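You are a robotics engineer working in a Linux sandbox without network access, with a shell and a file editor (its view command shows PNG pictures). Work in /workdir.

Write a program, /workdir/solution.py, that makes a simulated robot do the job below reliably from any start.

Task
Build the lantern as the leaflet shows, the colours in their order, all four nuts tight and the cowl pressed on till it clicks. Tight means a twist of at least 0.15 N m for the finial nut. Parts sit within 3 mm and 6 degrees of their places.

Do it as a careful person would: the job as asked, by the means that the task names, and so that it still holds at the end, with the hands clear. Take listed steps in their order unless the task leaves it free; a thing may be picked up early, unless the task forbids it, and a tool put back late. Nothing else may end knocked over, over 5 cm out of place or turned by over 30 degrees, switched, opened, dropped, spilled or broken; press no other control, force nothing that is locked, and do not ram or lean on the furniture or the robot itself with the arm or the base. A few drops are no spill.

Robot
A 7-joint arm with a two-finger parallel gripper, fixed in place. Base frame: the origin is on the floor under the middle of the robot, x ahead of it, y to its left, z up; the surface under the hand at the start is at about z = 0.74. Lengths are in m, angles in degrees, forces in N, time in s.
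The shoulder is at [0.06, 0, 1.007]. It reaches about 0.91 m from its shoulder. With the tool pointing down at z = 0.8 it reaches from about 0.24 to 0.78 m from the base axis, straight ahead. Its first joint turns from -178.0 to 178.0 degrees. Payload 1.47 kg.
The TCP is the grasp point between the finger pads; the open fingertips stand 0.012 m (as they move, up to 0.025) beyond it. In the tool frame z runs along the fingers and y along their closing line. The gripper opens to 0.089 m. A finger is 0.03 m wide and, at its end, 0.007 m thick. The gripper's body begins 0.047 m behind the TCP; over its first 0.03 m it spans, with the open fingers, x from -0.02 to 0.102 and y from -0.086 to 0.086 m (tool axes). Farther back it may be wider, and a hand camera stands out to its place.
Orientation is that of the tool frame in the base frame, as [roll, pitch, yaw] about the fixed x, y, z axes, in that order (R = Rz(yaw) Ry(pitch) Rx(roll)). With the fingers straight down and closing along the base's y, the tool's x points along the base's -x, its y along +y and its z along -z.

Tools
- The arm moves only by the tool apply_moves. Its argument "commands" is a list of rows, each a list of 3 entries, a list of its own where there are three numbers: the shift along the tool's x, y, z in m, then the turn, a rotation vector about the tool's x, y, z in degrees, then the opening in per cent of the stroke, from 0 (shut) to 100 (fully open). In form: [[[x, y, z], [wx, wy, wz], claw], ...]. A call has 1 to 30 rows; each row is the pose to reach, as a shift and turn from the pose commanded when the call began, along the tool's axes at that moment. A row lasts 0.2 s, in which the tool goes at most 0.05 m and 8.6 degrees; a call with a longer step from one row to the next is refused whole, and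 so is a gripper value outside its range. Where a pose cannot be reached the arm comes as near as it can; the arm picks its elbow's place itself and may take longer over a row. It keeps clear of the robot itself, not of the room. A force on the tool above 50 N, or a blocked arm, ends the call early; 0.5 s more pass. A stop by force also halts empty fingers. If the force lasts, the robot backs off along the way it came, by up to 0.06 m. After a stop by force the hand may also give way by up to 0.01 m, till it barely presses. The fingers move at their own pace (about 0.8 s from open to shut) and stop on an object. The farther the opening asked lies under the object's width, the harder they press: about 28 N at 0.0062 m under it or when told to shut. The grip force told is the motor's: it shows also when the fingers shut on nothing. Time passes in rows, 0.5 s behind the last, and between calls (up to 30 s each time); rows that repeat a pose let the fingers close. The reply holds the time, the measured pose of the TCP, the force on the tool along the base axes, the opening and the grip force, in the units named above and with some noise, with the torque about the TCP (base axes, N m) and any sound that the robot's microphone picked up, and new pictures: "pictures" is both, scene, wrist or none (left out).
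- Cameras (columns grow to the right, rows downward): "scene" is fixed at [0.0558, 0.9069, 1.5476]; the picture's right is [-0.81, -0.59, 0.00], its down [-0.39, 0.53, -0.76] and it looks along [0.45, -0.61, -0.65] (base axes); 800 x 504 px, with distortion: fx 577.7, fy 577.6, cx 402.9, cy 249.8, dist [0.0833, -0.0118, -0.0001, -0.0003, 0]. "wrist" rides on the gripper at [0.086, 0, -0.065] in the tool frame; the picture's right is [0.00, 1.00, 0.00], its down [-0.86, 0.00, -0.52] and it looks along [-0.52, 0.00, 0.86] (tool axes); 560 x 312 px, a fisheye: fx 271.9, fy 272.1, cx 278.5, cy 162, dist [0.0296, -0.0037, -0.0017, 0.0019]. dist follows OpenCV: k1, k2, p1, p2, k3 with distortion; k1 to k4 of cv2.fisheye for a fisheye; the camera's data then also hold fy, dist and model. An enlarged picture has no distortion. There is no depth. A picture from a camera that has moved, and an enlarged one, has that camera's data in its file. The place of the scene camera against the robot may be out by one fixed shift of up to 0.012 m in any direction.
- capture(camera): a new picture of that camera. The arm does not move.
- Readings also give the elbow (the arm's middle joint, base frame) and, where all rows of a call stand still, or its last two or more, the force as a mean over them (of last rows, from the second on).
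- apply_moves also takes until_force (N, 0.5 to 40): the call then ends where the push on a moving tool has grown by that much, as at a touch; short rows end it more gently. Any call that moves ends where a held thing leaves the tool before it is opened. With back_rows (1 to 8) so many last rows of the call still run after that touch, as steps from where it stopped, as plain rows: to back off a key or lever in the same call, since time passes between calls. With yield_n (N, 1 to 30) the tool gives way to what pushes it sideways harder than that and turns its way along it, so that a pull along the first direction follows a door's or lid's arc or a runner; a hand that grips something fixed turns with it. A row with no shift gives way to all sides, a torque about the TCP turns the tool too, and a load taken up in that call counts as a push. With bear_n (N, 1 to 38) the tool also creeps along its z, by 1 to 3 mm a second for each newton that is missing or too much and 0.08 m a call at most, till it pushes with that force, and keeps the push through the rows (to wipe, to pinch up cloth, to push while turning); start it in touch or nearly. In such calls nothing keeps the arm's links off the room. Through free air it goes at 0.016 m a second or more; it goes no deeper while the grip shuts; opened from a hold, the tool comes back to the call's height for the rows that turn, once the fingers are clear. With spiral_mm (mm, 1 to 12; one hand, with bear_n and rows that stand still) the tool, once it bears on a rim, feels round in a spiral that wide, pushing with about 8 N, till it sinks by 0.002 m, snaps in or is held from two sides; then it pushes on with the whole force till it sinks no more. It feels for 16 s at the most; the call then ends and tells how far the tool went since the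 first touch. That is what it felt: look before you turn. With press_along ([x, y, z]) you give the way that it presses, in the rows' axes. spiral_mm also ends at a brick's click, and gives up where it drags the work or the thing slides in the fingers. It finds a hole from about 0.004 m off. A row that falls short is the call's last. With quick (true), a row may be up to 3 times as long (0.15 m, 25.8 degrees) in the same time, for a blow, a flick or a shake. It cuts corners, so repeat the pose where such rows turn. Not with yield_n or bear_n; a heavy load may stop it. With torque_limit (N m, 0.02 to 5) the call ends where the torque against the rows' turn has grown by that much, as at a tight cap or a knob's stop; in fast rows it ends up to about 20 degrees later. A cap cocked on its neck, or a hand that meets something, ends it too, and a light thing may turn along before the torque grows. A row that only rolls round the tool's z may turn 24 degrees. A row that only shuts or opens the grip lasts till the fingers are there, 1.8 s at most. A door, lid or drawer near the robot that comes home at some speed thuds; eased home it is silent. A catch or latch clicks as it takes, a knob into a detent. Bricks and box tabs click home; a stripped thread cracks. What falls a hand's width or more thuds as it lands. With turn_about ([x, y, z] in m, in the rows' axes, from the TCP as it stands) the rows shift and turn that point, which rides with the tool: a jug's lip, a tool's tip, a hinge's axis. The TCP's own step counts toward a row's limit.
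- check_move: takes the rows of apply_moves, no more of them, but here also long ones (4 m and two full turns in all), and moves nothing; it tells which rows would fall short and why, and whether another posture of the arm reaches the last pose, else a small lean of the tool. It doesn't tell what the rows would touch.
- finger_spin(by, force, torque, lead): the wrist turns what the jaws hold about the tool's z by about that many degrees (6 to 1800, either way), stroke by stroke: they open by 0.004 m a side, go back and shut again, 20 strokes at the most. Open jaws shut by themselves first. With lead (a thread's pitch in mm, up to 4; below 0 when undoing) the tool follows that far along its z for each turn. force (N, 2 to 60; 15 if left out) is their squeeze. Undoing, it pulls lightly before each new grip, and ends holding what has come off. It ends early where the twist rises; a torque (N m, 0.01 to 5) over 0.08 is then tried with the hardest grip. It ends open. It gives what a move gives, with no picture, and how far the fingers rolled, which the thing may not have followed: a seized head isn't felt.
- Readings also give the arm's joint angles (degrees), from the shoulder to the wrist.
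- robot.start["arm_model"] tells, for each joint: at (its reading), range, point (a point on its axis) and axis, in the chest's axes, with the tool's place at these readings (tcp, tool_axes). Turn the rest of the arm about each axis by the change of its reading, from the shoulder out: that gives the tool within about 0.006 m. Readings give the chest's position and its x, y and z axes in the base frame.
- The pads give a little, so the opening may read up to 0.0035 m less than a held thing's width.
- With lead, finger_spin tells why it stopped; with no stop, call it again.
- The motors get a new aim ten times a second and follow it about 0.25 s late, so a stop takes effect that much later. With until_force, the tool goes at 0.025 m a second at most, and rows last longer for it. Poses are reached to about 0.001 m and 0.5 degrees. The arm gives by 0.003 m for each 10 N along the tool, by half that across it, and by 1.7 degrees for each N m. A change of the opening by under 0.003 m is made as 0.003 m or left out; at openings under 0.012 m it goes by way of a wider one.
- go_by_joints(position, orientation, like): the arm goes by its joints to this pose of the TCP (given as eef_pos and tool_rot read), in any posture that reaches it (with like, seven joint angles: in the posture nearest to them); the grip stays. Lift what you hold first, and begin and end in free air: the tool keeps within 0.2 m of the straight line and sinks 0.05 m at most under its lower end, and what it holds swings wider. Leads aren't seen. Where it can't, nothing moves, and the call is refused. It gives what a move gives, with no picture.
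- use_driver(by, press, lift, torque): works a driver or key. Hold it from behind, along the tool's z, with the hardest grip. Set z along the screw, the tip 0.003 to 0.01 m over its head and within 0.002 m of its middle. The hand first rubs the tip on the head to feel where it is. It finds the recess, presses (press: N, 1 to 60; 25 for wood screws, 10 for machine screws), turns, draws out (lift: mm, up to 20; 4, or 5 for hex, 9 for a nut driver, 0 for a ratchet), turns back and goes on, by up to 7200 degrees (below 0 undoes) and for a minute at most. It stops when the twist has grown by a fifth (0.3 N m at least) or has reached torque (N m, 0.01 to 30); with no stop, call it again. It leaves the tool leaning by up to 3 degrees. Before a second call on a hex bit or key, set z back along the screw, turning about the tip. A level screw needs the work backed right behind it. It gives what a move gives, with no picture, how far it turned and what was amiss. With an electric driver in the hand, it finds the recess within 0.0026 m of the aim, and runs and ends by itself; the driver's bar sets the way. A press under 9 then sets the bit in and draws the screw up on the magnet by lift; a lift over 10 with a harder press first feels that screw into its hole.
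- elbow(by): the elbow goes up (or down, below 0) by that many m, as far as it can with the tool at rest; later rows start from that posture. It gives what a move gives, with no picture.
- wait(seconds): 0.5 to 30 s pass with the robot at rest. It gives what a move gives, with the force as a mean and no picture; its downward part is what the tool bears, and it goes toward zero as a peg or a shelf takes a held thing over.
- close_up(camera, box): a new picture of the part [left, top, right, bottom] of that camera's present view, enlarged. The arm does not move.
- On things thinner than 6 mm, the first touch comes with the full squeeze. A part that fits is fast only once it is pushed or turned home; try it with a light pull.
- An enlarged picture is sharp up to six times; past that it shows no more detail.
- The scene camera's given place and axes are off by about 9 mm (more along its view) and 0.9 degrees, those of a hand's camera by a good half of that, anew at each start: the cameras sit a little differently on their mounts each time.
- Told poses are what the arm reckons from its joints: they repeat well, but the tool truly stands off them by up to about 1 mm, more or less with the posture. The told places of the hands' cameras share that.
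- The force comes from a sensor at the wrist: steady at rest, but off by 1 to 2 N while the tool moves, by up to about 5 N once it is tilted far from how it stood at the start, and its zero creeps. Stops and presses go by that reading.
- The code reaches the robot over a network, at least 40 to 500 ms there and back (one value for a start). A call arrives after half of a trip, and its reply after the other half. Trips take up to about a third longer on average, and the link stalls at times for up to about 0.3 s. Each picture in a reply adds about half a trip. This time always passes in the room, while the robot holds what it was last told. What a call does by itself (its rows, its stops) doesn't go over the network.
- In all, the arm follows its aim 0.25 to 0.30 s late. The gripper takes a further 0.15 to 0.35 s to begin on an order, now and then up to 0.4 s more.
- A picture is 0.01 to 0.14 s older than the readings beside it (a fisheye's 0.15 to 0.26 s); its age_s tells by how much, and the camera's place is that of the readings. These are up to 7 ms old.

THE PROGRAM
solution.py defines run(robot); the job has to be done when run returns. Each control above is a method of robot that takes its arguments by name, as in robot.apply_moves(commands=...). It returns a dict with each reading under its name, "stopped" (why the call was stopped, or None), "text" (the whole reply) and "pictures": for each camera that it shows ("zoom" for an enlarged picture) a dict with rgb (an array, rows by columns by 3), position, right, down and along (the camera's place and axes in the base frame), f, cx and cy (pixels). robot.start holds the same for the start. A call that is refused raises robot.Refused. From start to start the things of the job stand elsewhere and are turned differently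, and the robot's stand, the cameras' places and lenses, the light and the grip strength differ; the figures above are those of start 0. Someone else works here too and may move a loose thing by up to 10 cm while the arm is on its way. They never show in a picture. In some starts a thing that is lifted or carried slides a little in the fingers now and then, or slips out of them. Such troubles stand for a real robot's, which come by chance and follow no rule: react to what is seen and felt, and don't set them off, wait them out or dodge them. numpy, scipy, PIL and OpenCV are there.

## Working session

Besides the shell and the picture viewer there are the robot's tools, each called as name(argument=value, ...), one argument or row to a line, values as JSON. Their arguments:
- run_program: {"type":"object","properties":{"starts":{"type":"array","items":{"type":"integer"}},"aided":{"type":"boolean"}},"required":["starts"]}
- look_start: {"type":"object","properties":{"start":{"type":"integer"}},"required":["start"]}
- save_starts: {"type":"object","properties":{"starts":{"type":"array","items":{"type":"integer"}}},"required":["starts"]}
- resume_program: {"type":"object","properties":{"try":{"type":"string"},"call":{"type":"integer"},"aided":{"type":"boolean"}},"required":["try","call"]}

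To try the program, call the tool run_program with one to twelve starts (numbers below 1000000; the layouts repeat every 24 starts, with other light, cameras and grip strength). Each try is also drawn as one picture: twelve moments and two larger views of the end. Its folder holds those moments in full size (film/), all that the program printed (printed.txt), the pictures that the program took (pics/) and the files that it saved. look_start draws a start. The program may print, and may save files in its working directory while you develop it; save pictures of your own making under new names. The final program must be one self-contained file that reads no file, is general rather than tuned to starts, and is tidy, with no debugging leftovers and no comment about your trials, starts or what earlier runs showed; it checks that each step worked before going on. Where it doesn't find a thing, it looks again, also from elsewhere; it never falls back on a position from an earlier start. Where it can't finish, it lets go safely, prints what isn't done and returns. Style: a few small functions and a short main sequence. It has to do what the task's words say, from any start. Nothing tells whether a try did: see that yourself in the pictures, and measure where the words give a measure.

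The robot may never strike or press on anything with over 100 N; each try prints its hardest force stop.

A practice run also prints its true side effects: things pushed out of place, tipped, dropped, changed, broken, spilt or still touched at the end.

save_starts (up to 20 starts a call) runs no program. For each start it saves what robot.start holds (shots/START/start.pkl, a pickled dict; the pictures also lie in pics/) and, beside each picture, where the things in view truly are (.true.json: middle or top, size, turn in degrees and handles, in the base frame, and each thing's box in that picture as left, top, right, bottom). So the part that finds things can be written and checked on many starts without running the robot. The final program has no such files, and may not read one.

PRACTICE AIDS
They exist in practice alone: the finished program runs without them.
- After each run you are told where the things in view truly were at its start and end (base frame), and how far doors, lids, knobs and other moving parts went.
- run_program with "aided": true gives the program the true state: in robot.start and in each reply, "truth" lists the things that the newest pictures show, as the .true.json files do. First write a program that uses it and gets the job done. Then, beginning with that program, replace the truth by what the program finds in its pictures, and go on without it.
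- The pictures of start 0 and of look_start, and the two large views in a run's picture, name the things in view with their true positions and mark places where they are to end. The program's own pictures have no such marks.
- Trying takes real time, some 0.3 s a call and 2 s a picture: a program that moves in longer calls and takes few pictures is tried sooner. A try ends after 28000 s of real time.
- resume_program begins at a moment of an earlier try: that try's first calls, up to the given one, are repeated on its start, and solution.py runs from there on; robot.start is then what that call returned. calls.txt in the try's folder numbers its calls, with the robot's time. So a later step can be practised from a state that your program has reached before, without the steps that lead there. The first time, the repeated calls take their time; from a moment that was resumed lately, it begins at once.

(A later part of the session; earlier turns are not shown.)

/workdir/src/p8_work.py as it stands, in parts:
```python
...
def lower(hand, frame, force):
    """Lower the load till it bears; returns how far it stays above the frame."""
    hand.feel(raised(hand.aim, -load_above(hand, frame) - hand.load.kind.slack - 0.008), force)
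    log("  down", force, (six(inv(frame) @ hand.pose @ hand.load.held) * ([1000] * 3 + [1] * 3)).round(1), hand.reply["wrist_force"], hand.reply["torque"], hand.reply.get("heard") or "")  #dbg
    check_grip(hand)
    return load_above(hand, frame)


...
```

```bash
cd /workdir && python dev/sum.py 041 | grep -v "NOTE posture\|NOTE now" | cut -c1-230; sed -n '/^ROOF/,$p' runs/041_start21/log1.txt | cut -c1-220 | head -60
```

```text
===== 041_start12
post: down 6 [ 1.1 0.3 2.5 -0.2 -0. -0.3
post: down 12 [ 1.2 0. 2.5 -0.2 -0.1 -0.3
post: held -4.0 (0.75)
green pane: down 6 [ 0.5 -0.3 24.9 0.2 0.1 0.1
red pane: down 6 [-0.5 -0.7 5.6 -0. 0.4 -0. 
yellow pane: down 6 [ 0.7 0.7 96.4 0.2 -0.3 -0.2
yellow pane: down 12 [ 0.6 0.9 96.3 0.2 -0.4 -0.1
yellow pane: down 6 [ 0.6 0.4 96.5 -0. 0.1 0.3
yellow pane: down 12 [ 0.7 0.8 96.4 -0. -0. 0.3
yellow pane: down 6 [ 0.7 0.8 96. 0.2 -0.3 -0.2
yellow pane: down 12 [ 0.7 1. 96. 0.2 -0.3 -0.2
yellow pane: down 6 [ 0.5 0.9 96.2 -0. -0.1 -0.1
yellow pane: down 12 [ 0.6 1. 96.1 -0. -0.2 -0.1
nut: near #40 [218] [488.7 266.4 740.7] sup 0.00 t 523 err [-48.3 -23.6 1.2] tilt 0/0
nut: SETBACK the nut has been moved 0.0393 None t 523 [489. 266. 802.] None
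nut:  TRUTH [('finial nut', [0.489, 0.187, 0.749], 0), ('finial nut', [0.537, 0.29, 0.749], 0), ('finial nut', [0.613, -0.092, 0.749], 0), ('finial nut', [0.714, -0.241, 0.749], 0)]
spins 360 900 720 84! 1! 360 900 720 86! 1! 360 900 720 110! 1! 360 900 720 91! 1! | press g1.7 r2.3 c0.4*
===== 041_start21
socket:  NOTE out of reach, approached as far as the arm can: row 9 (row 9: the arm would meet the robot's body; short by 0.003 m and 7.0 degrees)|joints allow a turn about the tool's z of: [0.0, -190.0]|chest posi [169.3, -44.9, 
post: SETBACK the arm was stopped: stopped in row 6: the held thing left the tool 0.0 None t 172 [489. 555. 909.] [-0. 0. 46.]
post:  NOTE out of reach, approached as far as the arm can: row 3 (row 3: the arm would meet the robot's body; short by 0.023 m and 3.0 degrees)|joints allow a turn about the tool's z of: [0.0, -200.0]|chest posi [163.9, -32.2, -3
post:  TRUTH [('corner post', [0.152, 0.548, 0.807], 0), ('corner post', [0.487, 0.555, 0.818], 0), ('corner post', [0.547, 0.561, 0.818], 0), ('corner post', [0.606, 0.567, 0.818], 0)]
yellow pane: near #43 [173] [ -1.1 495.7 751.8] sup 0.34 t 404 err [-0.1 -0.3 -0.2] tilt 0/0 dyaw -0.5
roof:  NOTE out of reach, approached as far as the arm can: row 6 (row 6: the arm would meet the robot's body; short by 0.018 m and 8.0 degrees)|joints allow a turn about the tool's z of: [0.0, -180.0]|chest posi [165.3, -3.7, -46
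roof: SETBACK the arm was stopped: stopped in row 4: the held thing left the tool 0.0 None t 495 [-216. 510. 886.] [-0. -1. 91.]
roof:  NOTE out of reach, approached as far as the arm can: row 6 (row 6: the arm would meet the robot's body; short by 0.011 m and 2.0 degrees)|joints allow a turn about the tool's z of: [0.0, -130.0]|chest posi [135.1, -43.4, -1
roof:  TRUTH [('lantern roof', [-0.216, 0.509, 0.766], 0)]
roof:  NOTE out of reach, approached as far as the arm can: row 6 (row 6: the arm would meet the robot's body; short by 0.018 m and 8.0 degrees)|joints allow a turn about the tool's z of: [0.0, -180.0]|chest posi [164.9, -3.8, -46
roof: SETBACK the arm was stopped: stopped in row 13: the held thing left the tool 0.0 thud t 558 [-91. 541. 986.] [125. 32. 190.]
roof:  NOTE out of reach, approached as far as the arm can: row 6 (row 6: the arm would meet the robot's body; short by 0.012 m and 2.0 degrees)|joints allow a turn about the tool's z of: [0.0, -230.0]|chest posi [5.1, 52.7, 139.6
roof:  TRUTH [('lantern roof', [-0.145, 0.532, 0.782], 10)]
roof: inspect #66 [267] [-139.5 529.2 739.8] sup 0.20 t 595 err [ 5.5 -2.8 -16.2] tilt 10/0 dyaw -2.1
roof: SETBACK the roof is not where it was seen 0.0121 None t 595 [-119. 468. 951.] None
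roof:  NOTE out of reach, approached as far as the arm can: row 3 (row 3: the arm would meet the robot's body; short by 0.01 m and 1.0 degrees)|joints allow a turn about the tool's z of: [0.0, -200.0]|chest posit [174.5, -37.5, -3
roof:  TRUTH [('lantern roof', [-0.145, 0.532, 0.782], 10)]
roof: inspect #75 [290] [-182.7 565.3 739.8] sup 0.10 t 632 err [-37.7 33.3 -16.2] tilt 10/0 dyaw -2.4
roof: SETBACK the roof is not where it was seen 0.0239 None t 632 [-158. 498. 953.] None
roof:  TRUTH [('lantern roof', [-0.145, 0.532, 0.782], 10)]
roof: inspect #84 [313] [-139.5 529.1 739.8] sup 0.18 t 669 err [ 5.5 -2.9 -16.2] tilt 10/0 dyaw -2.3
roof: SETBACK the roof is not where it was seen 0.036 None t 669 [-119. 467. 950.] None
roof:  NOTE out of reach, approached as far as the arm can: row 4 (row 4: the arm would meet the robot's body; short by 0.023 m and 2.0 degrees)|joints allow a turn about the tool's z of: [0.0, -200.0]|chest posi [169.3, -44.3, -3
roof:  TRUTH [('lantern roof', [-0.145, 0.532, 0.782], 10)]
roof: inspect #93 [336] [-139.3 528.7 739.8] sup 0.22 t 704 err [ 5.7 -3.3 -16.2] tilt 10/0 dyaw -2.3
roof: SETBACK the roof is not where it was seen 0.0481 None t 704 [-120. 464. 950.] None
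roof: GAVE UP
Traceback (most recent call last):
  File "solution.py", line 1286, in run
    do_step(hand, bench, kind, seat)
    ~~~~~~~^^^^^^^^^^^^^^^^^^^^^^^^^
  File "solution.py", line 1277, in do_step
    raise DeadEnd(f"the {kind.name} could not be fitted")
<run_path>.DeadEnd: the roof could not be fitted

spins  | press 
===== 041_start45
socket:  NOTE out of reach, approached as far as the arm can: row 9 (row 9: the arm would meet the robot's body; short by 0.016 m and 7.0 degrees)|joints allow a turn about the tool's z of: [0.0, -190.0]|chest posi [154.4, -40.7, 
post: SETBACK the arm was stopped: stopped in row 10: the held thing left the tool 0.0 thud t 149 [ 299. 552. 1027.] [-127. 4. 165.]
post:  NOTE out of reach, approached as far as the arm can: row 3 (row 3: the arm would meet the robot's body; short by 0.021 m and 3.0 degrees)|joints allow a turn about the tool's z of: [0.0, -200.0]|chest posi [166.8, -33.1, -3
post:  TRUTH [('corner post', [0.337, 0.548, 0.793], 0), ('corner post', [0.487, 0.555, 0.818], 0), ('corner post', [0.547, 0.561, 0.818], 0), ('corner post', [0.606, 0.567, 0.818], 0)]
post: SETBACK the arm was stopped: stopped in row 16: the held thing left the tool 0.0 thud t 323 [ 268. 468. 1032.] [-339. -103. 165.]
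post:  TRUTH [('corner post', [0.152, 0.548, 0.807], 0), ('corner post', [0.248, 0.548, 0.807], 0), ('corner post', [0.152, 0.452, 0.807], 0), ('corner post', [0.309, 0.49, 0.793], 0)]
post: inspect #46 [164] [-490.4 510.2 743.5] sup 0.33 t 380 err [-642.5 14.7 -62.2] tilt 0/89 dyaw 0.0
post: SETBACK the post is not where it was seen 0.0119 None t 380 [-435. 432. 951.] None
post:  NOTE out of reach, approached as far as the arm can: row 3 (row 3: the arm would meet the robot's body; short by 0.006 m and 0.0 degrees)|joints allow a turn about the tool's z of: [70.0, -120.0]|chest pos [110.2, 64.6, 103
post:  NOTE out of reach, approached as far as the arm can: row 2 (row 2: the arm would meet the robot's body; short by 0.012 m and 0.0 degrees)|joints allow a turn about the tool's z of: [70.0, -120.0]|chest pos [110.1, 63.4, 103
post:  NOTE out of reach, approached as far as the arm can: row 6 (row 6: the arm would meet the robot's body; short by 0.03 m and 5.0 degrees)|joints allow a turn about the tool's z of: [0.0, -200.0]|chest posit [157.9, -39.2, -2
post:  TRUTH [('corner post', [0.152, 0.548, 0.807], 0), ('corner post', [0.248, 0.548, 0.807], 0), ('corner post', [0.152, 0.452, 0.807], 0), ('corner post', [0.309, 0.49, 0.793], 0)]
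roof:  NOTE out of reach, approached as far as the arm can: row 6 (row 6: the arm would meet the robot's body; short by 0.015 m and 6.0 degrees)|joints allow a turn about the tool's z of: [10.0, -180.0]|chest pos [155.5, -5.0, -36
nut: down 6 [ 1.4 0.4 9.3 0. 0. -0.2
spins 360 900 720 86! 1! 360 900 720 109! 2! 360 900 720 110! 1! 360 900 720 86! 2! | press c-0.4*
===== 041_start55
yellow pane: near #33 [143] [406.9 399.6 752.3] sup 0.38 t 352 err [-0.1 1.6 0.3] tilt 0/0 dyaw -0.1
yellow pane: down 6 [-0.8 0.5 96.6 0. 0.1 -0.1
yellow pane: down 12 [-0.8 0.7 96.5 0. 0.1 -0. 
yellow pane: down 6 [-0.7 0.6 96.7 0. 0.1 -0.1
yellow pane: down 12 [-0.7 0.6 96.7 0. 0.1 -0.1
nut: near #45 [255] [ 777.5 -120. 740.3] sup 0.00 t 1115 err [82.5 19. 0.8] tilt 0/0
nut: SETBACK the nut has been moved 0.0376 None t 1115 [ 770. -118. 803.] None
nut:  TRUTH [('finial nut', [0.502, 0.248, 0.875], 0), ('finial nut', [0.598, 0.248, 0.875], 0), ('finial nut', [0.695, -0.139, 0.749], 0), ('finial nut', [0.598, 0.152, 0.875], 0)]
spins 360 900 720 85! 1! 360 900 720 85! 1! 360 900 720 76! 1! 360 900 720 111! 1! | press c-0.3*
===== 041_start56
nut: SETBACK the arm was stopped: stopped in row 7: the held thing left the tool 0.0 None t 744 [432. 166. 918.] [ -1. -0. 148.]
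nut:  TRUTH [('finial nut', [0.442, 0.216, 0.749], 180), ('finial nut', [0.598, 0.298, 0.875], 0), ('finial nut', [0.748, 0.203, 0.749], 0), ('finial nut', [0.525, -0.079, 0.749], 0)]
spins 360 900 720 86! 1! 360 900 720 102! 1! 360 900 720 82! 1! 360 900 720 101! 1! | press c-0.3*
===== 041_start61
candle: inspect #18 [52] [ 901.1 -441.7 740.4] sup 0.00 t 101 err [ 615.1 -476.7 0.4] tilt 0/0
candle: SETBACK the candle is not where it was seen 0.0569 None t 101 [ 767. -373. 947.] None
candle:  TRUTH [('votive candle', [0.286, 0.035, 0.767], 0)]
spins 360 900 720 85! 1! 360 900 720 85! 1! 360 900 720 81! 1! 360 900 720 86! 1! | press c2.1*
===== 041_start64
candle: near #19 [52] [ 412.3 -367.7 740.6] sup 0.00 t 89 err [ -7.7 -84.7 0.6] tilt 0/0
candle: SETBACK the candle has been moved 0.0508 None t 89 [ 412. -368. 832.] None
candle:  TRUTH [('votive candle', [0.42, -0.283, 0.767], 0)]
yellow pane: near #44 [169] [542.4 344.5 752.5] sup 0.35 t 380 err [ 0.4 -0.5 0.5] tilt 0/0 dyaw -0.5
spins 360 900 720 87! 1! 360 900 720 93! 2! 360 900 720 92! 1! 360 900 720 103! 40 | press c-0.4*
===== 041_start66
yellow pane: near #33 [147] [574.9 411.6 752.2] sup 0.33 t 366 err [-0.1 -0.4 0.2] tilt 0/0 dyaw -0.0
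spins 360 900 720 109! 0! 360 900 720 83! 27! 360 900 720 90! 1! 360 900 720 85! 1! | press c-0.4*
ROOF
  inspect #46 [199] [-214.8  510.   739.8] sup 0.73 t 475 err [ 0.2 -0.  -0.2] tilt 0/0 dyaw 0.2
  grasp price 0.0 roll -0 tilt 0 lean 0
  NOTE out of reach, approached as far as the arm can: row 6 (row 6: the arm would meet the robot's body; short by 0.018 m and 8.0 degrees)|joints allow a turn about the tool's z of: [0.0, -180.0]|chest posi [165.3, -3.7
  NOTE posture [152.9, -10.1, -31.9, 112.0, -7.8, 54.0, 5.9] 481.3 [118.31   0.58   1.1   -0.11   0.  ]
  NOTE now [99.0, 25.8, 29.3, 63.6, -12.4, 93.7, 7.0]
  near #47 [205] [-214.9  509.7  739.4] sup 0.53 t 487 err [ 0.1 -0.3 -0.6] tilt 0/0 dyaw 0.1
  seat price 0.0 [ 74.22   0.52   0.91 -14.05   0.17]
SETBACK the arm was stopped: stopped in row 4: the held thing left the tool; the commanded pose is now the measured one 0.0 None t 495 [-216.  510.  886.] [-0. -1. 91.]
  NOTE posture [97.0, 25.9, 32.2, 64.1, -13.5, 93.3, 7.4] 500.9 [90.    0.45  1.1   0.    0.  ]
  NOTE now [81.3, -5.2, 8.3, 100.9, 0.7, 84.3, -0.6]
  NOTE out of reach, approached as far as the arm can: row 6 (row 6: the arm would meet the robot's body; short by 0.011 m and 2.0 degrees)|joints allow a turn about the tool's z of: [0.0, -130.0]|chest posi [135.1, -43.
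  TRUTH [('lantern roof', [-0.216, 0.509, 0.766], 0)]
  NOTE posture [68.8, -49.1, -41.7, 138.1, -52.9, 51.6, 38.1] 523.6 [13.13  0.45  1.1   0.    0.  ]
  NOTE now [12.6, -5.4, 0.5, 101.1, -0.1, 84.2, -0.1]
  inspect #56 [234] [-215.9  509.8  739.8] sup 0.71 t 537 err [ 0.1  0.8 -0.2] tilt 0/0 dyaw 0.2
  grasp price 0.0 roll 1 tilt 0 lean 0
  NOTE out of reach, approached as far as the arm can: row 6 (row 6: the arm would meet the robot's body; short by 0.018 m and 8.0 degrees)|joints allow a turn about the tool's z of: [0.0, -180.0]|chest posi [164.9, -3.8
  NOTE posture [148.3, -9.7, -27.9, 112.2, -6.3, 53.6, 4.2] 542.9 [118.42   0.58   1.1    0.79   0.  ]
  NOTE now [98.8, 25.9, 29.7, 63.6, -12.5, 93.5, 6.0]
  near #57 [240] [-215.6  508.8  739.6] sup 0.52 t 548 err [ 0.4 -0.2 -0.4] tilt 0/0 dyaw 0.1
  seat price 0.0 [ 74.25   0.52   0.91 -14.33  -0.03]
SETBACK the arm was stopped: stopped in row 13: the held thing left the tool; the commanded pose is now the measured one 0.0 thud t 558 [-91. 541. 986.] [125.  32. 190.]
  NOTE out of reach, approached as far as the arm can: row 6 (row 6: the arm would meet the robot's body; short by 0.012 m and 2.0 degrees)|joints allow a turn about the tool's z of: [0.0, -230.0]|chest posi [5.1, 52.7, 
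  TRUTH [('lantern roof', [-0.145, 0.532, 0.782], 10)]
  NOTE posture [-69.4, 76.8, 130.3, 130.7, -82.3, 85.5, 50.7] 581.8 [18.1   0.45  1.1   0.    0.  ]
  NOTE now [13.7, -5.4, 4.3, 101.0, 0.2, 84.3, -0.3]
  inspect #66 [267] [-139.5  529.2  739.8] sup 0.20 t 595 err [  5.5  -2.8 -16.2] tilt 10/0 dyaw -2.1
SETBACK the roof is not where it was seen 0.0121 None t 595 [-119.  468.  951.] None
  NOTE out of reach, approached as far as the arm can: row 3 (row 3: the arm would meet the robot's body; short by 0.01 m and 1.0 degrees)|joints allow a turn about the tool's z of: [0.0, -200.0]|chest posit [174.5, -37.
  TRUTH [('lantern roof', [-0.145, 0.532, 0.782], 10)]
  NOTE posture [95.8, -46.2, -55.3, 127.8, -60.7, 53.1, 41.0] 619.9 [23.12  0.45  1.1   0.    0.  ]
  NOTE now [24.0, -5.4, -0.8, 101.1, -0.3, 84.0, 0.3]
  inspect #75 [290] [-182.7  565.3  739.8] sup 0.10 t 632 err [-37.7  33.3 -16.2] tilt 10/0 dyaw -2.4
SETBACK the roof is not where it was seen 0.0239 None t 632 [-158.  498.  953.] None
  TRUTH [('lantern roof', [-0.145, 0.532, 0.782], 10)]
  NOTE posture [87.8, -64.3, -47.0, 136.0, -68.7, 69.6, 47.3] 656.9 [13.13  0.45  1.1   0.    0.  ]
  NOTE now [14.5, -5.1, -1.2, 100.7, -0.4, 84.4, 0.2]
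  inspect #84 [313] [-139.5  529.1  739.8] sup 0.18 t 669 err [  5.5  -2.9 -16.2] tilt 10/0 dyaw -2.3
SETBACK the roof is not where it was seen 0.036 None t 669 [-119.  467.  950.] None
  NOTE out of reach, approached as far as the arm can: row 4 (row 4: the arm would meet the robot's body; short by 0.023 m and 2.0 degrees)|joints allow a turn about the tool's z of: [0.0, -200.0]|chest posi [169.3, -44.
  TRUTH [('lantern roof', [-0.145, 0.532, 0.782], 10)]
  NOTE posture [91.4, -55.5, -51.0, 132.2, -65.6, 61.5, 44.9] 692.5 [18.1   0.45  1.1   0.    0.  ]
  NOTE now [19.3, -5.3, -1.1, 101.1, -0.1, 84.2, 0.3]
  inspect #93 [336] [-139.3  528.7  739.8] sup 0.22 t 704 err [  5.7  -3.3 -16.2] tilt 10/0 dyaw -2.3
SETBACK the roof is not where it was seen 0.0481 None t 704 [-120.  464.  950.] None
GAVE UP
Traceback (most recent call last):
  File "solution.py", line 1286, in run
    do_step(hand, bench, kind, seat)
    ~~~~~~~^^^^^^^^^^^^^^^^^^^^^^^^^
  File "solution.py", line 1277, in do_step
    raise DeadEnd(f"the {kind.name} could not be fitted")
<run_path>.DeadEnd: the roof could not be fitted
```

View /workdir/runs/041_start21/film.png

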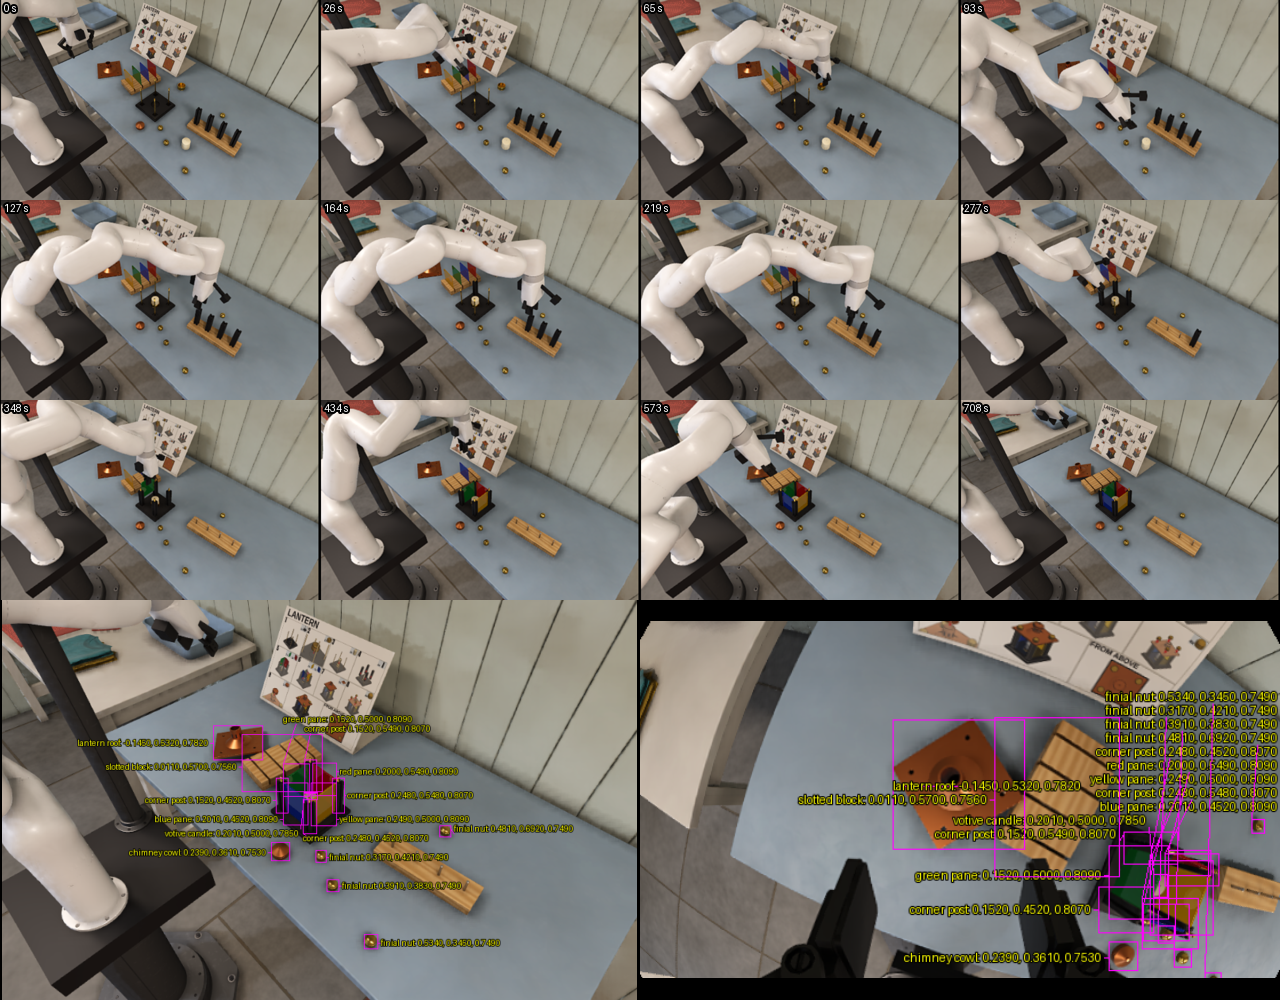

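```bash
cd /workdir && cat > dev/slips.py <<'E'
import glob,re,sys
lo=int(sys.argv[1]) if len(sys.argv)>1 else 0
for d in sorted(glob.glob('runs/*_start*')):
    if int(d.split('/')[1][:3])<lo: continue
    try: L=open(d+'/log1.txt').read().splitlines()
    except Exception: continue
    cur=''
    for i,l in enumerate(L):
        if re.match(r'^[A-Z ]+$',l): cur=l.lower()
        if l.startswith('SETBACK') and ('left the tool' in l or 'slipped' in l or 'fallen off' in l):
            tr=[x for x in L[i:i+12] if 'TRUTH' in x]
            t=re.findall(r"\[([-\d., ]+)\], (\d+)",tr[0]) if tr else []
            print(d[5:],cur,re.sub(r' +',' ',l[l.rfind(' t '):]),'|',[(a.split(', ')[2],b) for a,b in t])
E
python dev/slips.py; for r in runs/*_start*; do [ -f $r/log1.txt ] && echo $r $(grep -c '^SETBACK.*left the tool' $r/log1.txt); done | awk '{print $1,$2}' | tail -45 | tr '\n' ';'
```

```text
013_start9 post e | []
024_start9 post  t 130 [614. 1. 908.] [ 0. -0. 46.] | [('0.818', '0'), ('0.818', '0'), ('0.818', '0'), ('0.818', '0')]
026_start10 cowl  t 1577 [502. -69. 875.] [ -0. -0. 109.] | [('0.753', '0')]
026_start14 nut  t 753 [535. 22. 956.] [ 31. 84. 190.] | [('0.749', '0'), ('0.749', '0'), ('0.749', '0'), ('0.875', '0')]
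026_start33 nut  t 509 [ 483. -284. 962.] [ 59. -386. 191.] | [('0.749', '0'), ('0.749', '180'), ('0.749', '0'), ('0.749', '0')]
026_start33 nut  t 1200 [ 727. -144. 880.] [ -3. 0. 113.] | [('0.875', '0'), ('0.878', '90'), ('0.749', '0'), ('0.875', '0')]
027_start20 post  t 198 [ 620. -110. 1027.] [ 2. 6. 165.] | [('0.807', '0'), ('0.75', '90'), ('0.818', '0'), ('0.818', '0')]
027_start25 roof  t 525 [495. 697. 991.] [ -3. -14. 190.] | [('0.766', '0')]
027_start27 post  t 136 [627. -11. 907.] [-1. 0. 45.] | [('0.818', '0'), ('0.818', '0'), ('0.818', '0'), ('0.818', '0')]
027_start27 post  t 222 [ 615. -130. 907.] [-0. 1. 45.] | [('0.818', '0'), ('0.807', '0'), ('0.818', '0'), ('0.818', '0')]
027_start27 roof  t 524 [590. 581. 887.] [-1. -2. 87.] | [('0.766', '0')]
027_start27 nut  t 602 [384. -57. 903.] [ -1. 0. 136.] | [('0.749', '0'), ('0.749', '0'), ('0.749', '0'), ('0.749', '0')]
033_start5   righted t | [('0.753', '90'), ('0.749', '0'), ('0.749', '0'), ('0.749', '0')]
034_start15 nut  t 890 [ 650. -207. 829.] [ 1. 0. 61.] | [('0.749', '0'), ('0.749', '0'), ('0.875', '0'), ('0.749', '0')]
034_start20 nut  t 549 [567. 15. 957.] [102. 89. 191.] | [('0.749', '0'), ('0.749', '0'), ('0.749', '0'), ('0.749', '0')]
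034_start20 nut  t 597 [ 525. -100. 828.] [-0. 0. 62.] | [('0.749', '0'), ('0.749', '0'), ('0.749', '0'), ('0.749', '0')]
034_start21 socket  t 73 [200. 683. 924.] [ -4. -19. 153.] | [('0.75', '0')]
034_start25 yellow pane  t 405 [348. 517. 891.] [-0. -0. 46.] | [('0.802', '0')]
040_start12 cowl  t 1399 [660. 7. 956.] [ 72. 228. 189.] | [('0.753', '0')]
040_start48 yellow pane  t 404 [499. 315. 891.] [-1. -0. 45.] | [('0.802', '0')]
040_start52 post  t 366 [ 737. -282. 910.] [-0. 0. 44.] | [('0.807', '0'), ('0.807', '0'), ('0.807', '0'), ('0.818', '0')]
041_start21 post  t 172 [489. 555. 909.] [-0. 0. 46.] | [('0.807', '0'), ('0.818', '0'), ('0.818', '0'), ('0.818', '0')]
041_start21 roof  t 495 [-216. 510. 886.] [-0. -1. 91.] | [('0.766', '0')]
041_start21 roof  t 558 [-91. 541. 986.] [125. 32. 190.] | [('0.782', '10')]
041_start45 post  t 149 [ 299. 552. 1027.] [-127. 4. 165.] | [('0.793', '0'), ('0.818', '0'), ('0.818', '0'), ('0.818', '0')]
041_start45 post  t 323 [ 268. 468. 1032.] [-339. -103. 165.] | [('0.807', '0'), ('0.807', '0'), ('0.807', '0'), ('0.793', '0')]
041_start56 nut  t 744 [432. 166. 918.] [ -1. -0. 148.] | [('0.749', '180'), ('0.875', '0'), ('0.749', '0'), ('0.749', '0')]
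runs/026_start33 2;runs/026_start5 0;runs/026_start7 0;runs/026_start8 0;runs/027_start15 0;runs/027_start17 0;runs/027_start19 0;runs/027_start20 1;runs/027_start22 0;runs/027_start23 0;runs/027_start25 1;runs/027_start27 4;runs/027_start30 0;runs/027_start37 0;runs/027_start40 0;runs/027_start45 0;runs/032_start3 0;runs/033_start3 0;runs/033_start5 0;runs/034_start12 0;runs/034_start15 1;runs/034_start17 0;runs/034_start2 0;runs/034_start20 2;runs/034_start21 1;runs/034_start25 1;runs/034_start45 0;runs/040_start12 1;runs/040_start17 0;runs/040_start21 0;runs/040_start45 0;runs/040_start48 1;runs/040_start51 0;runs/040_start52 1;runs/040_start54 0;runs/040_start57 0;runs/040_start61 0;runs/041_start12 0;runs/041_start21 3;runs/041_start45 2;runs/041_start55 0;runs/041_start56 1;runs/041_start61 0;runs/041_start64 0;runs/041_start66 0;
```

```bash
cd /workdir && for s in 12 61 45; do echo == $s; grep -h "calibrated" runs/041_start$s/log1.txt; grep -B3 "pressed" runs/041_start$s/log1.txt | cut -c1-150; done; grep -h "bear_n': 4" runs/041_start61/log2.txt runs/041_start12/log2.txt| cut -c1-520; grep "down" runs/041_start12/log1.txt | awk '{$1=$1};1' | cut -c1-60 | head -12
```

```text
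== 12
calibrated [ 0.12  2.96  0.68  0.    0.05 -0.09 -3.85 -1.26  5.46  0.21  0.21 -0.24] 0.65 [ 0.6487  0.2002  0.7407  0.0023  0.0459 -0.0919]
  seat price 0.1 [ 22.85   0.64   0.85 -22.94  -0.15]
  down 6 [ 0.5 -0.3 24.9  0.2  0.1  0.1] [0.2, 0.4, 0.2] [-0.06, 0.03, 0.0] 
  stop at 1.9 [0.2, 0.3, 0.6] 
  pressed 1.7 [0.1, 0.3, 4.1] 
--
  seat price 5.1 [17.68  0.67  0.86 72.23 29.9 ]
  down 6 [-0.5 -0.7  5.6 -0.   0.4 -0. ] [0.0, 0.1, 0.7] [-0.16, 0.03, 0.01] 
  stop at 2.4 [0.7, 0.2, 0.0] 
  pressed 2.3 [0.5, 0.1, 3.6] 
--
  near #65 [349] [ 588.  -220.9  740.5] sup 0.76 t 1483 err [-0.   1.1  1. ] tilt 0/0
  seat price 1.9 [18.78  0.62  0.93 -3.87  0.06]
  down 6 [ 0.9  0.4  1.8 -0.1  0.1  0.2] [-0.5, -0.7, 1.4] [0.09, -0.08, 0.03] 
  pressed 0.4 [-9.1, -3.3, 23.4] snap
== 61
calibrated [ 2.27 -9.47  0.39  0.01 -0.06  0.19  8.74 -1.48 -2.78 -0.25  0.35  0.06] 0.60 [ 0.4994  0.2009  0.7404  0.0135 -0.0605  0.1898]
  seat price 1.9 [24.57  0.48  0.93  5.62 -0.14]
  down 6 [ 0.  -0.   2.5  0.  -0.1 -0.1] [0.7, 0.5, -0.8] [-0.07, 0.14, 0.01] 
  stop at 2.2 [0.3, 0.1, 1.9] snap
  pressed 2.1 [2.4, 0.9, 3.0] snap
== 45
calibrated [-0.02 -4.25  0.47  0.02 -0.02 -0.01 -1.27  4.14  5.59  0.13  0.53 -0.19] 0.75 [ 0.1997  0.5002  0.7405  0.0248 -0.0249 -0.0136]
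  near #81 [399] [239.5 360.6 740.7] sup 0.74 t 1640 err [ 0.5 -0.4  1.2] tilt 0/0
  seat price 1.9 [74.4   0.52  0.93  0.59 -0.07]
  down 6 [ 0.6 -0.2  1.3 -0.1 -0.1  0.2] [0.1, 1.2, 0.9] [-0.1, -0.04, 0.0] 
  pressed -0.4 [-2.3, -10.0, 27.1] snap
    [320] apply_moves {'bear_n': 4} t: 1449.5 | eef_pos: [0.4999, 0.2013, 0.9546] | tool_rot: [179.6, -0.2, 30.1] | wrist_force: [2.4, 0.9, 3.0] | mean force: [1.99, 0.69, 3.26] | torque: [-0.01, 0.18, 0.02] | width: 0.0 | finger_force: 21.9 | joint angles: [10.1, 3.2, 14.9, 115.4, -1.4, 61.2, -4.4] | elbow: [0.124, 0.025, 1.2968] | joints allow a turn about the tool's z of: [180.0, -170.0] | chest position: [0.0, 0.0001, 1.007] | chest axes: [[1.0, 0.0, 0.0], [0.0, 1.0, 0.0], [0.0, 0.0, 1.0]]
    [136] apply_moves {'bear_n': 4} t: 321.9 | eef_pos: [0.6499, 0.2486, 0.8841] | tool_rot: [179.8, -0.1, 0.0] | wrist_force: [0.1, 0.3, 4.1] | mean force: [-0.17, 0.34, 3.45] | torque: [-0.04, 0.15, 0.01] | width: 0.0 | finger_force: 22.2 | joint angles: [22.4, 37.7, 0.8, 77.5, -0.8, 64.8, 23.3] | elbow: [0.2641, 0.0851, 1.2071] | joints allow a turn about the tool's z of: [170.0, -220.0] | chest position: [-0.0002, -0.0, 1.007] | chest axes: [[1.0, 0.0, 0.0001], [0.0, 1.0, 0.0], [-0.0001, 0.0, 1.0]]
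    [155] apply_moves {'bear_n': 4} t: 367.9 | eef_pos: [0.6974, 0.2003, 0.8846] | tool_rot: [179.8, 0.0, 89.8] | wrist_force: [0.5, 0.1, 3.6] | mean force: [0.45, -0.25, 3.42] | torque: [-0.01, 0.08, -0.02] | width: 0.0 | finger_force: 21.5 | joint angles: [-1.7, 49.1, 33.1, 64.9, -25.7, 72.6, -60.3] | elbow: [0.3109, 0.0211, 1.166] | joints allow a turn about the tool's z of: [250.0, -120.0] | chest position: [-0.0002, -0.0, 1.007] | chest axes: [[1.0, 0.0, 0.0001], [0.0, 1.0, 0.0], [-0.0001, 0.0, 1.0]]
down 6 [ 0.3 0.4 0.3 -0.3 -0. 0.2] [-0.6, 0.4, 0.5] [-0.06, 
down 6 [ 0.4 0.2 0.4 -0.1 -0. 0.1] [0.0, 0.3, 0.5] [-0.08, 0
down 6 [ 0.2 -0.2 -0.1 0.1 0.1 -0.2] [-0.3, -0.1, 0.5] [-0.0
down 6 [ 0.2 -0.4 0.2 -0.1 0.1 -0.1] [-0.2, 0.7, 0.4] [-0.09
down 6 [ 0.2 -0.1 0.2 0.1 0.1 0. ] [-0.1, 0.1, -0.1] [-0.05,
down 6 [ 1.1 0.3 2.5 -0.2 -0. -0.3] [0.1, 0.2, 0.3] [-0.04, 
down 12 [ 1.2 0. 2.5 -0.2 -0.1 -0.3] [0.6, 0.3, -0.3] [-0.04
down 6 [ 0.4 0.5 -1.6 0.2 0.2 0.2] [0.8, 0.5, 0.1] [-0.06, -
down 6 [ 0.5 -0.3 24.9 0.2 0.1 0.1] [0.2, 0.4, 0.2] [-0.06, 
down 6 [-0.5 -0.7 5.6 -0. 0.4 -0. ] [0.0, 0.1, 0.7] [-0.16, 
down 6 [ 0.7 0.7 96.4 0.2 -0.3 -0.2] [-0.2, 0.2, 0.1] [-0.02
down 12 [ 0.6 0.9 96.3 0.2 -0.4 -0.1] [-0.1, 0.0, 1.0] [-0.0
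```

```bash
cd /workdir && cat dev/mkx.sh; ls dev; cat dev/e15.py; ls -t dev/e*.py | head -3; sed -n '240,250p' runs/041_start21/calls.txt | cut -c1-160
```

```text
#!/bin/sh
cd /workdir; cat src/p1_* src/p0_* src/p[2-8]*_* $1 > solution.py; python -m py_compile solution.py
c1.py
c2.py
c3.py
c4.py
c5.py
core0.py
e1.py
e10.py
e11.py
e12.py
e13.py
e14.py
e15.py
e16.py
e17.py
e2.py
e3.py
e4.py
e5.py
e6.py
e7.py
e8.py
e9.py
ed.py
embed.py
fk.py
g1.py
lay24.txt
leaf21.npy
lib.py
m1.py
m2.py
m3.py
m4.py
m5.py
mkx.sh
runs24.txt
s1.py
s10.py
s11.py
s12.py
s13.py
s14.py
s2.py
s3.py
s4.py
s5.py
s6.py
s7.py
s8.py
s9.py
sh.py
sh2.py
slips.py
sum.py
t1.py
t2.py
t3.py
t4.py
vis0.py
x1.npy
x2.npy

def drop(hand, bench, kind, angle, height):
    """Take a part and let it fall on a bare spot, leaning by the angle."""
    frame = bench.pop(kind)
    hand.straighten()
    frame, v = inspect(hand, bench, kind, frame)
    O = bench.obstacles()
    _, like = cheapest([(awkwardness(grasp(kind, l, heading(l), -25), 0.05, (kind.width+14)*MM, O), l) for l in likenesses(frame, kind.period)])
    tool = grasp(kind, like, heading(like), -25)
    hand.opening = (kind.width + 14) * MM
    travel(hand, tool @ pose((0,0,-0.04))); hand.feel(tool, 5); hand.set_opening(0, pause=2)
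    hand.load = Load(kind, squared(inv(hand.pose) @ like), like)
    hand.glide(raised(hand.aim, kind.lift*MM), step=0.012)
    def price(f): return awkwardness(above_table(f @ inv(hand.load.held), kind.width*MM, bench.top), 0.05, (kind.width+12)*MM, O)
    p, f = cheapest([(k+price(l @ kind.resting(-angle)), l @ kind.resting(-angle)) for k, spot in enumerate(bench.free_spots()) for l in likenesses(spot, 0)])
    log("  drop", p, to_polar(f @ inv(hand.load.held)).round(2))
    set_down(hand, bench, raised(f, height))
    bench.upset.add(kind)
    return f

def run(robot):
    robot = Spy(robot)
    try:
        hand = Hand(robot); bench = Bench(hand); bench.survey()
        for kind, angle, height in PLAN:
            log(kind.name.upper(), angle, height)
            try:
                f = drop(hand, bench, kind, angle, height)
                for attempt in range(3):
                    try:
                        bench.survey(); log_truth(hand, kind)
                        k = min([k for k,(o,_) in enumerate(bench.loose) if o is kind], key=lambda k: norm(bench.loose[k][1][:2,3]-f[:2,3]))
                        frame = bench.loose.pop(k)[1]
                        if kind is POST and lean(frame) > 20:
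                            frame, v = inspect(hand, bench, kind, frame)
                            for z in (0, 0.105):
                                p = apply(frame, np.array([[0,0,z]]))[0]
                                travel(hand, viewpoint(p, 0.18, to_polar(frame)[0], 23.6)); hand.look(p + block(18,18,0,10))
                        seat = bench.base @ [s for o, s in STEPS if o is kind][0]
                        for _ in range(5):
                            take(hand, bench, kind, frame, seat)
                            load = hand.load
                            if lean(load.origin) < 20:
                                set_down(hand, bench, load.origin); log("  RIGHTED"); break
                            price, frame = best_parking(load, bench.free_spots(), bench.obstacles())
                            log("  park %.1f lean %.0f" % (price, lean(frame)), to_polar(frame @ inv(load.held)).round(2))
                            set_down(hand, bench, frame if price < HOPELESS else load.origin)
                        bench.loose.append((kind, frame))
                        break
                    except Setback as t:
                        log("SETBACK", t); hand.load=None; hand.set_opening(hand.width+0.012)
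            except Setback as t:
                log("SETBACK", t); hand.load=None; hand.set_opening(hand.width+0.012)
    except Exception:
        log(traceback.format_exc())
    dump()
PLAN = [(POST,90,0),(NUT,90,0.01),(NUT,90,0.0),(CANDLE,90,0),(SOCKET,90,0),(COWL,90,0)]
dev/e17.py
dev/e16.py
dev/e15.py
240 554.1 s apply_moves
241 555.4 s apply_moves
242 558.5 s apply_moves
243 559.8 s apply_moves
244 561.7 s apply_moves
245 564.7 s apply_moves
246 564.8 s capture
247 566.7 s apply_moves
248 566.8 s capture
249 568.8 s apply_moves
250 568.9 s capture
```

```bash
cd /workdir && cat dev/sh.py; cat dev/s14.py | head -30
```

```text
from lib import *
G=load('123456'); globals().update(G)
K={k.name:k for k,_ in STEPS}
V=views(G,sys.argv[1]); ims=[]; size=int(sys.argv[3]) if len(sys.argv)>3 else 320
for i in map(int,sys.argv[2].split(',')):
    v=V[i]
    if v.rec['fits']:
        w,n,f,s=v.rec['fits'][-1]; im=overlay(G,v,K[n].shape,f,size,crop=int(sys.argv[4]) if len(sys.argv)>4 else 30)
    else: im=cv2.resize(v.rgb,None,fx=size/max(v.rgb.shape),fy=size/max(v.rgb.shape),interpolation=cv2.INTER_AREA)
    im=np.ascontiguousarray(im); cv2.putText(im,str(i),(3,14),0,.5,(255,255,0),1); ims.append(im)
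mont(ims,min(len(ims),1400//size),'/workdir/v/m1.png')
# lying posts in saved surveys
from lib import *
G=load('1234567'); globals().update({k:v for k,v in G.items() if k!="__name__"})
for run,k0 in (('033_start5',17),('033_start3',17),('034_start21',28),('034_start12',0),('034_start15',0)):
    s=int(run.split('start')[1]); st=start(s%24)
    camera=camera_pose(st["pictures"]["scene"]); centre = camera[:3, 3] + camera[:3, 2] * (TABLE - camera[2, 3]) / camera[2, 2]
    V=views(G,run); fix=V[-1].rec['fix']; V=[v for v in views(G,run,fix)[k0:] if v.picture.get('model')=='fisheye'][:8]
    S=Survey(V,centre); out=[]; G['log']=lambda *a,**k: out.append('%s %s %s'%(a[2],a[3][:2],a[4]))
    S.find(POST,7); print(run,' | '.join(out))
```

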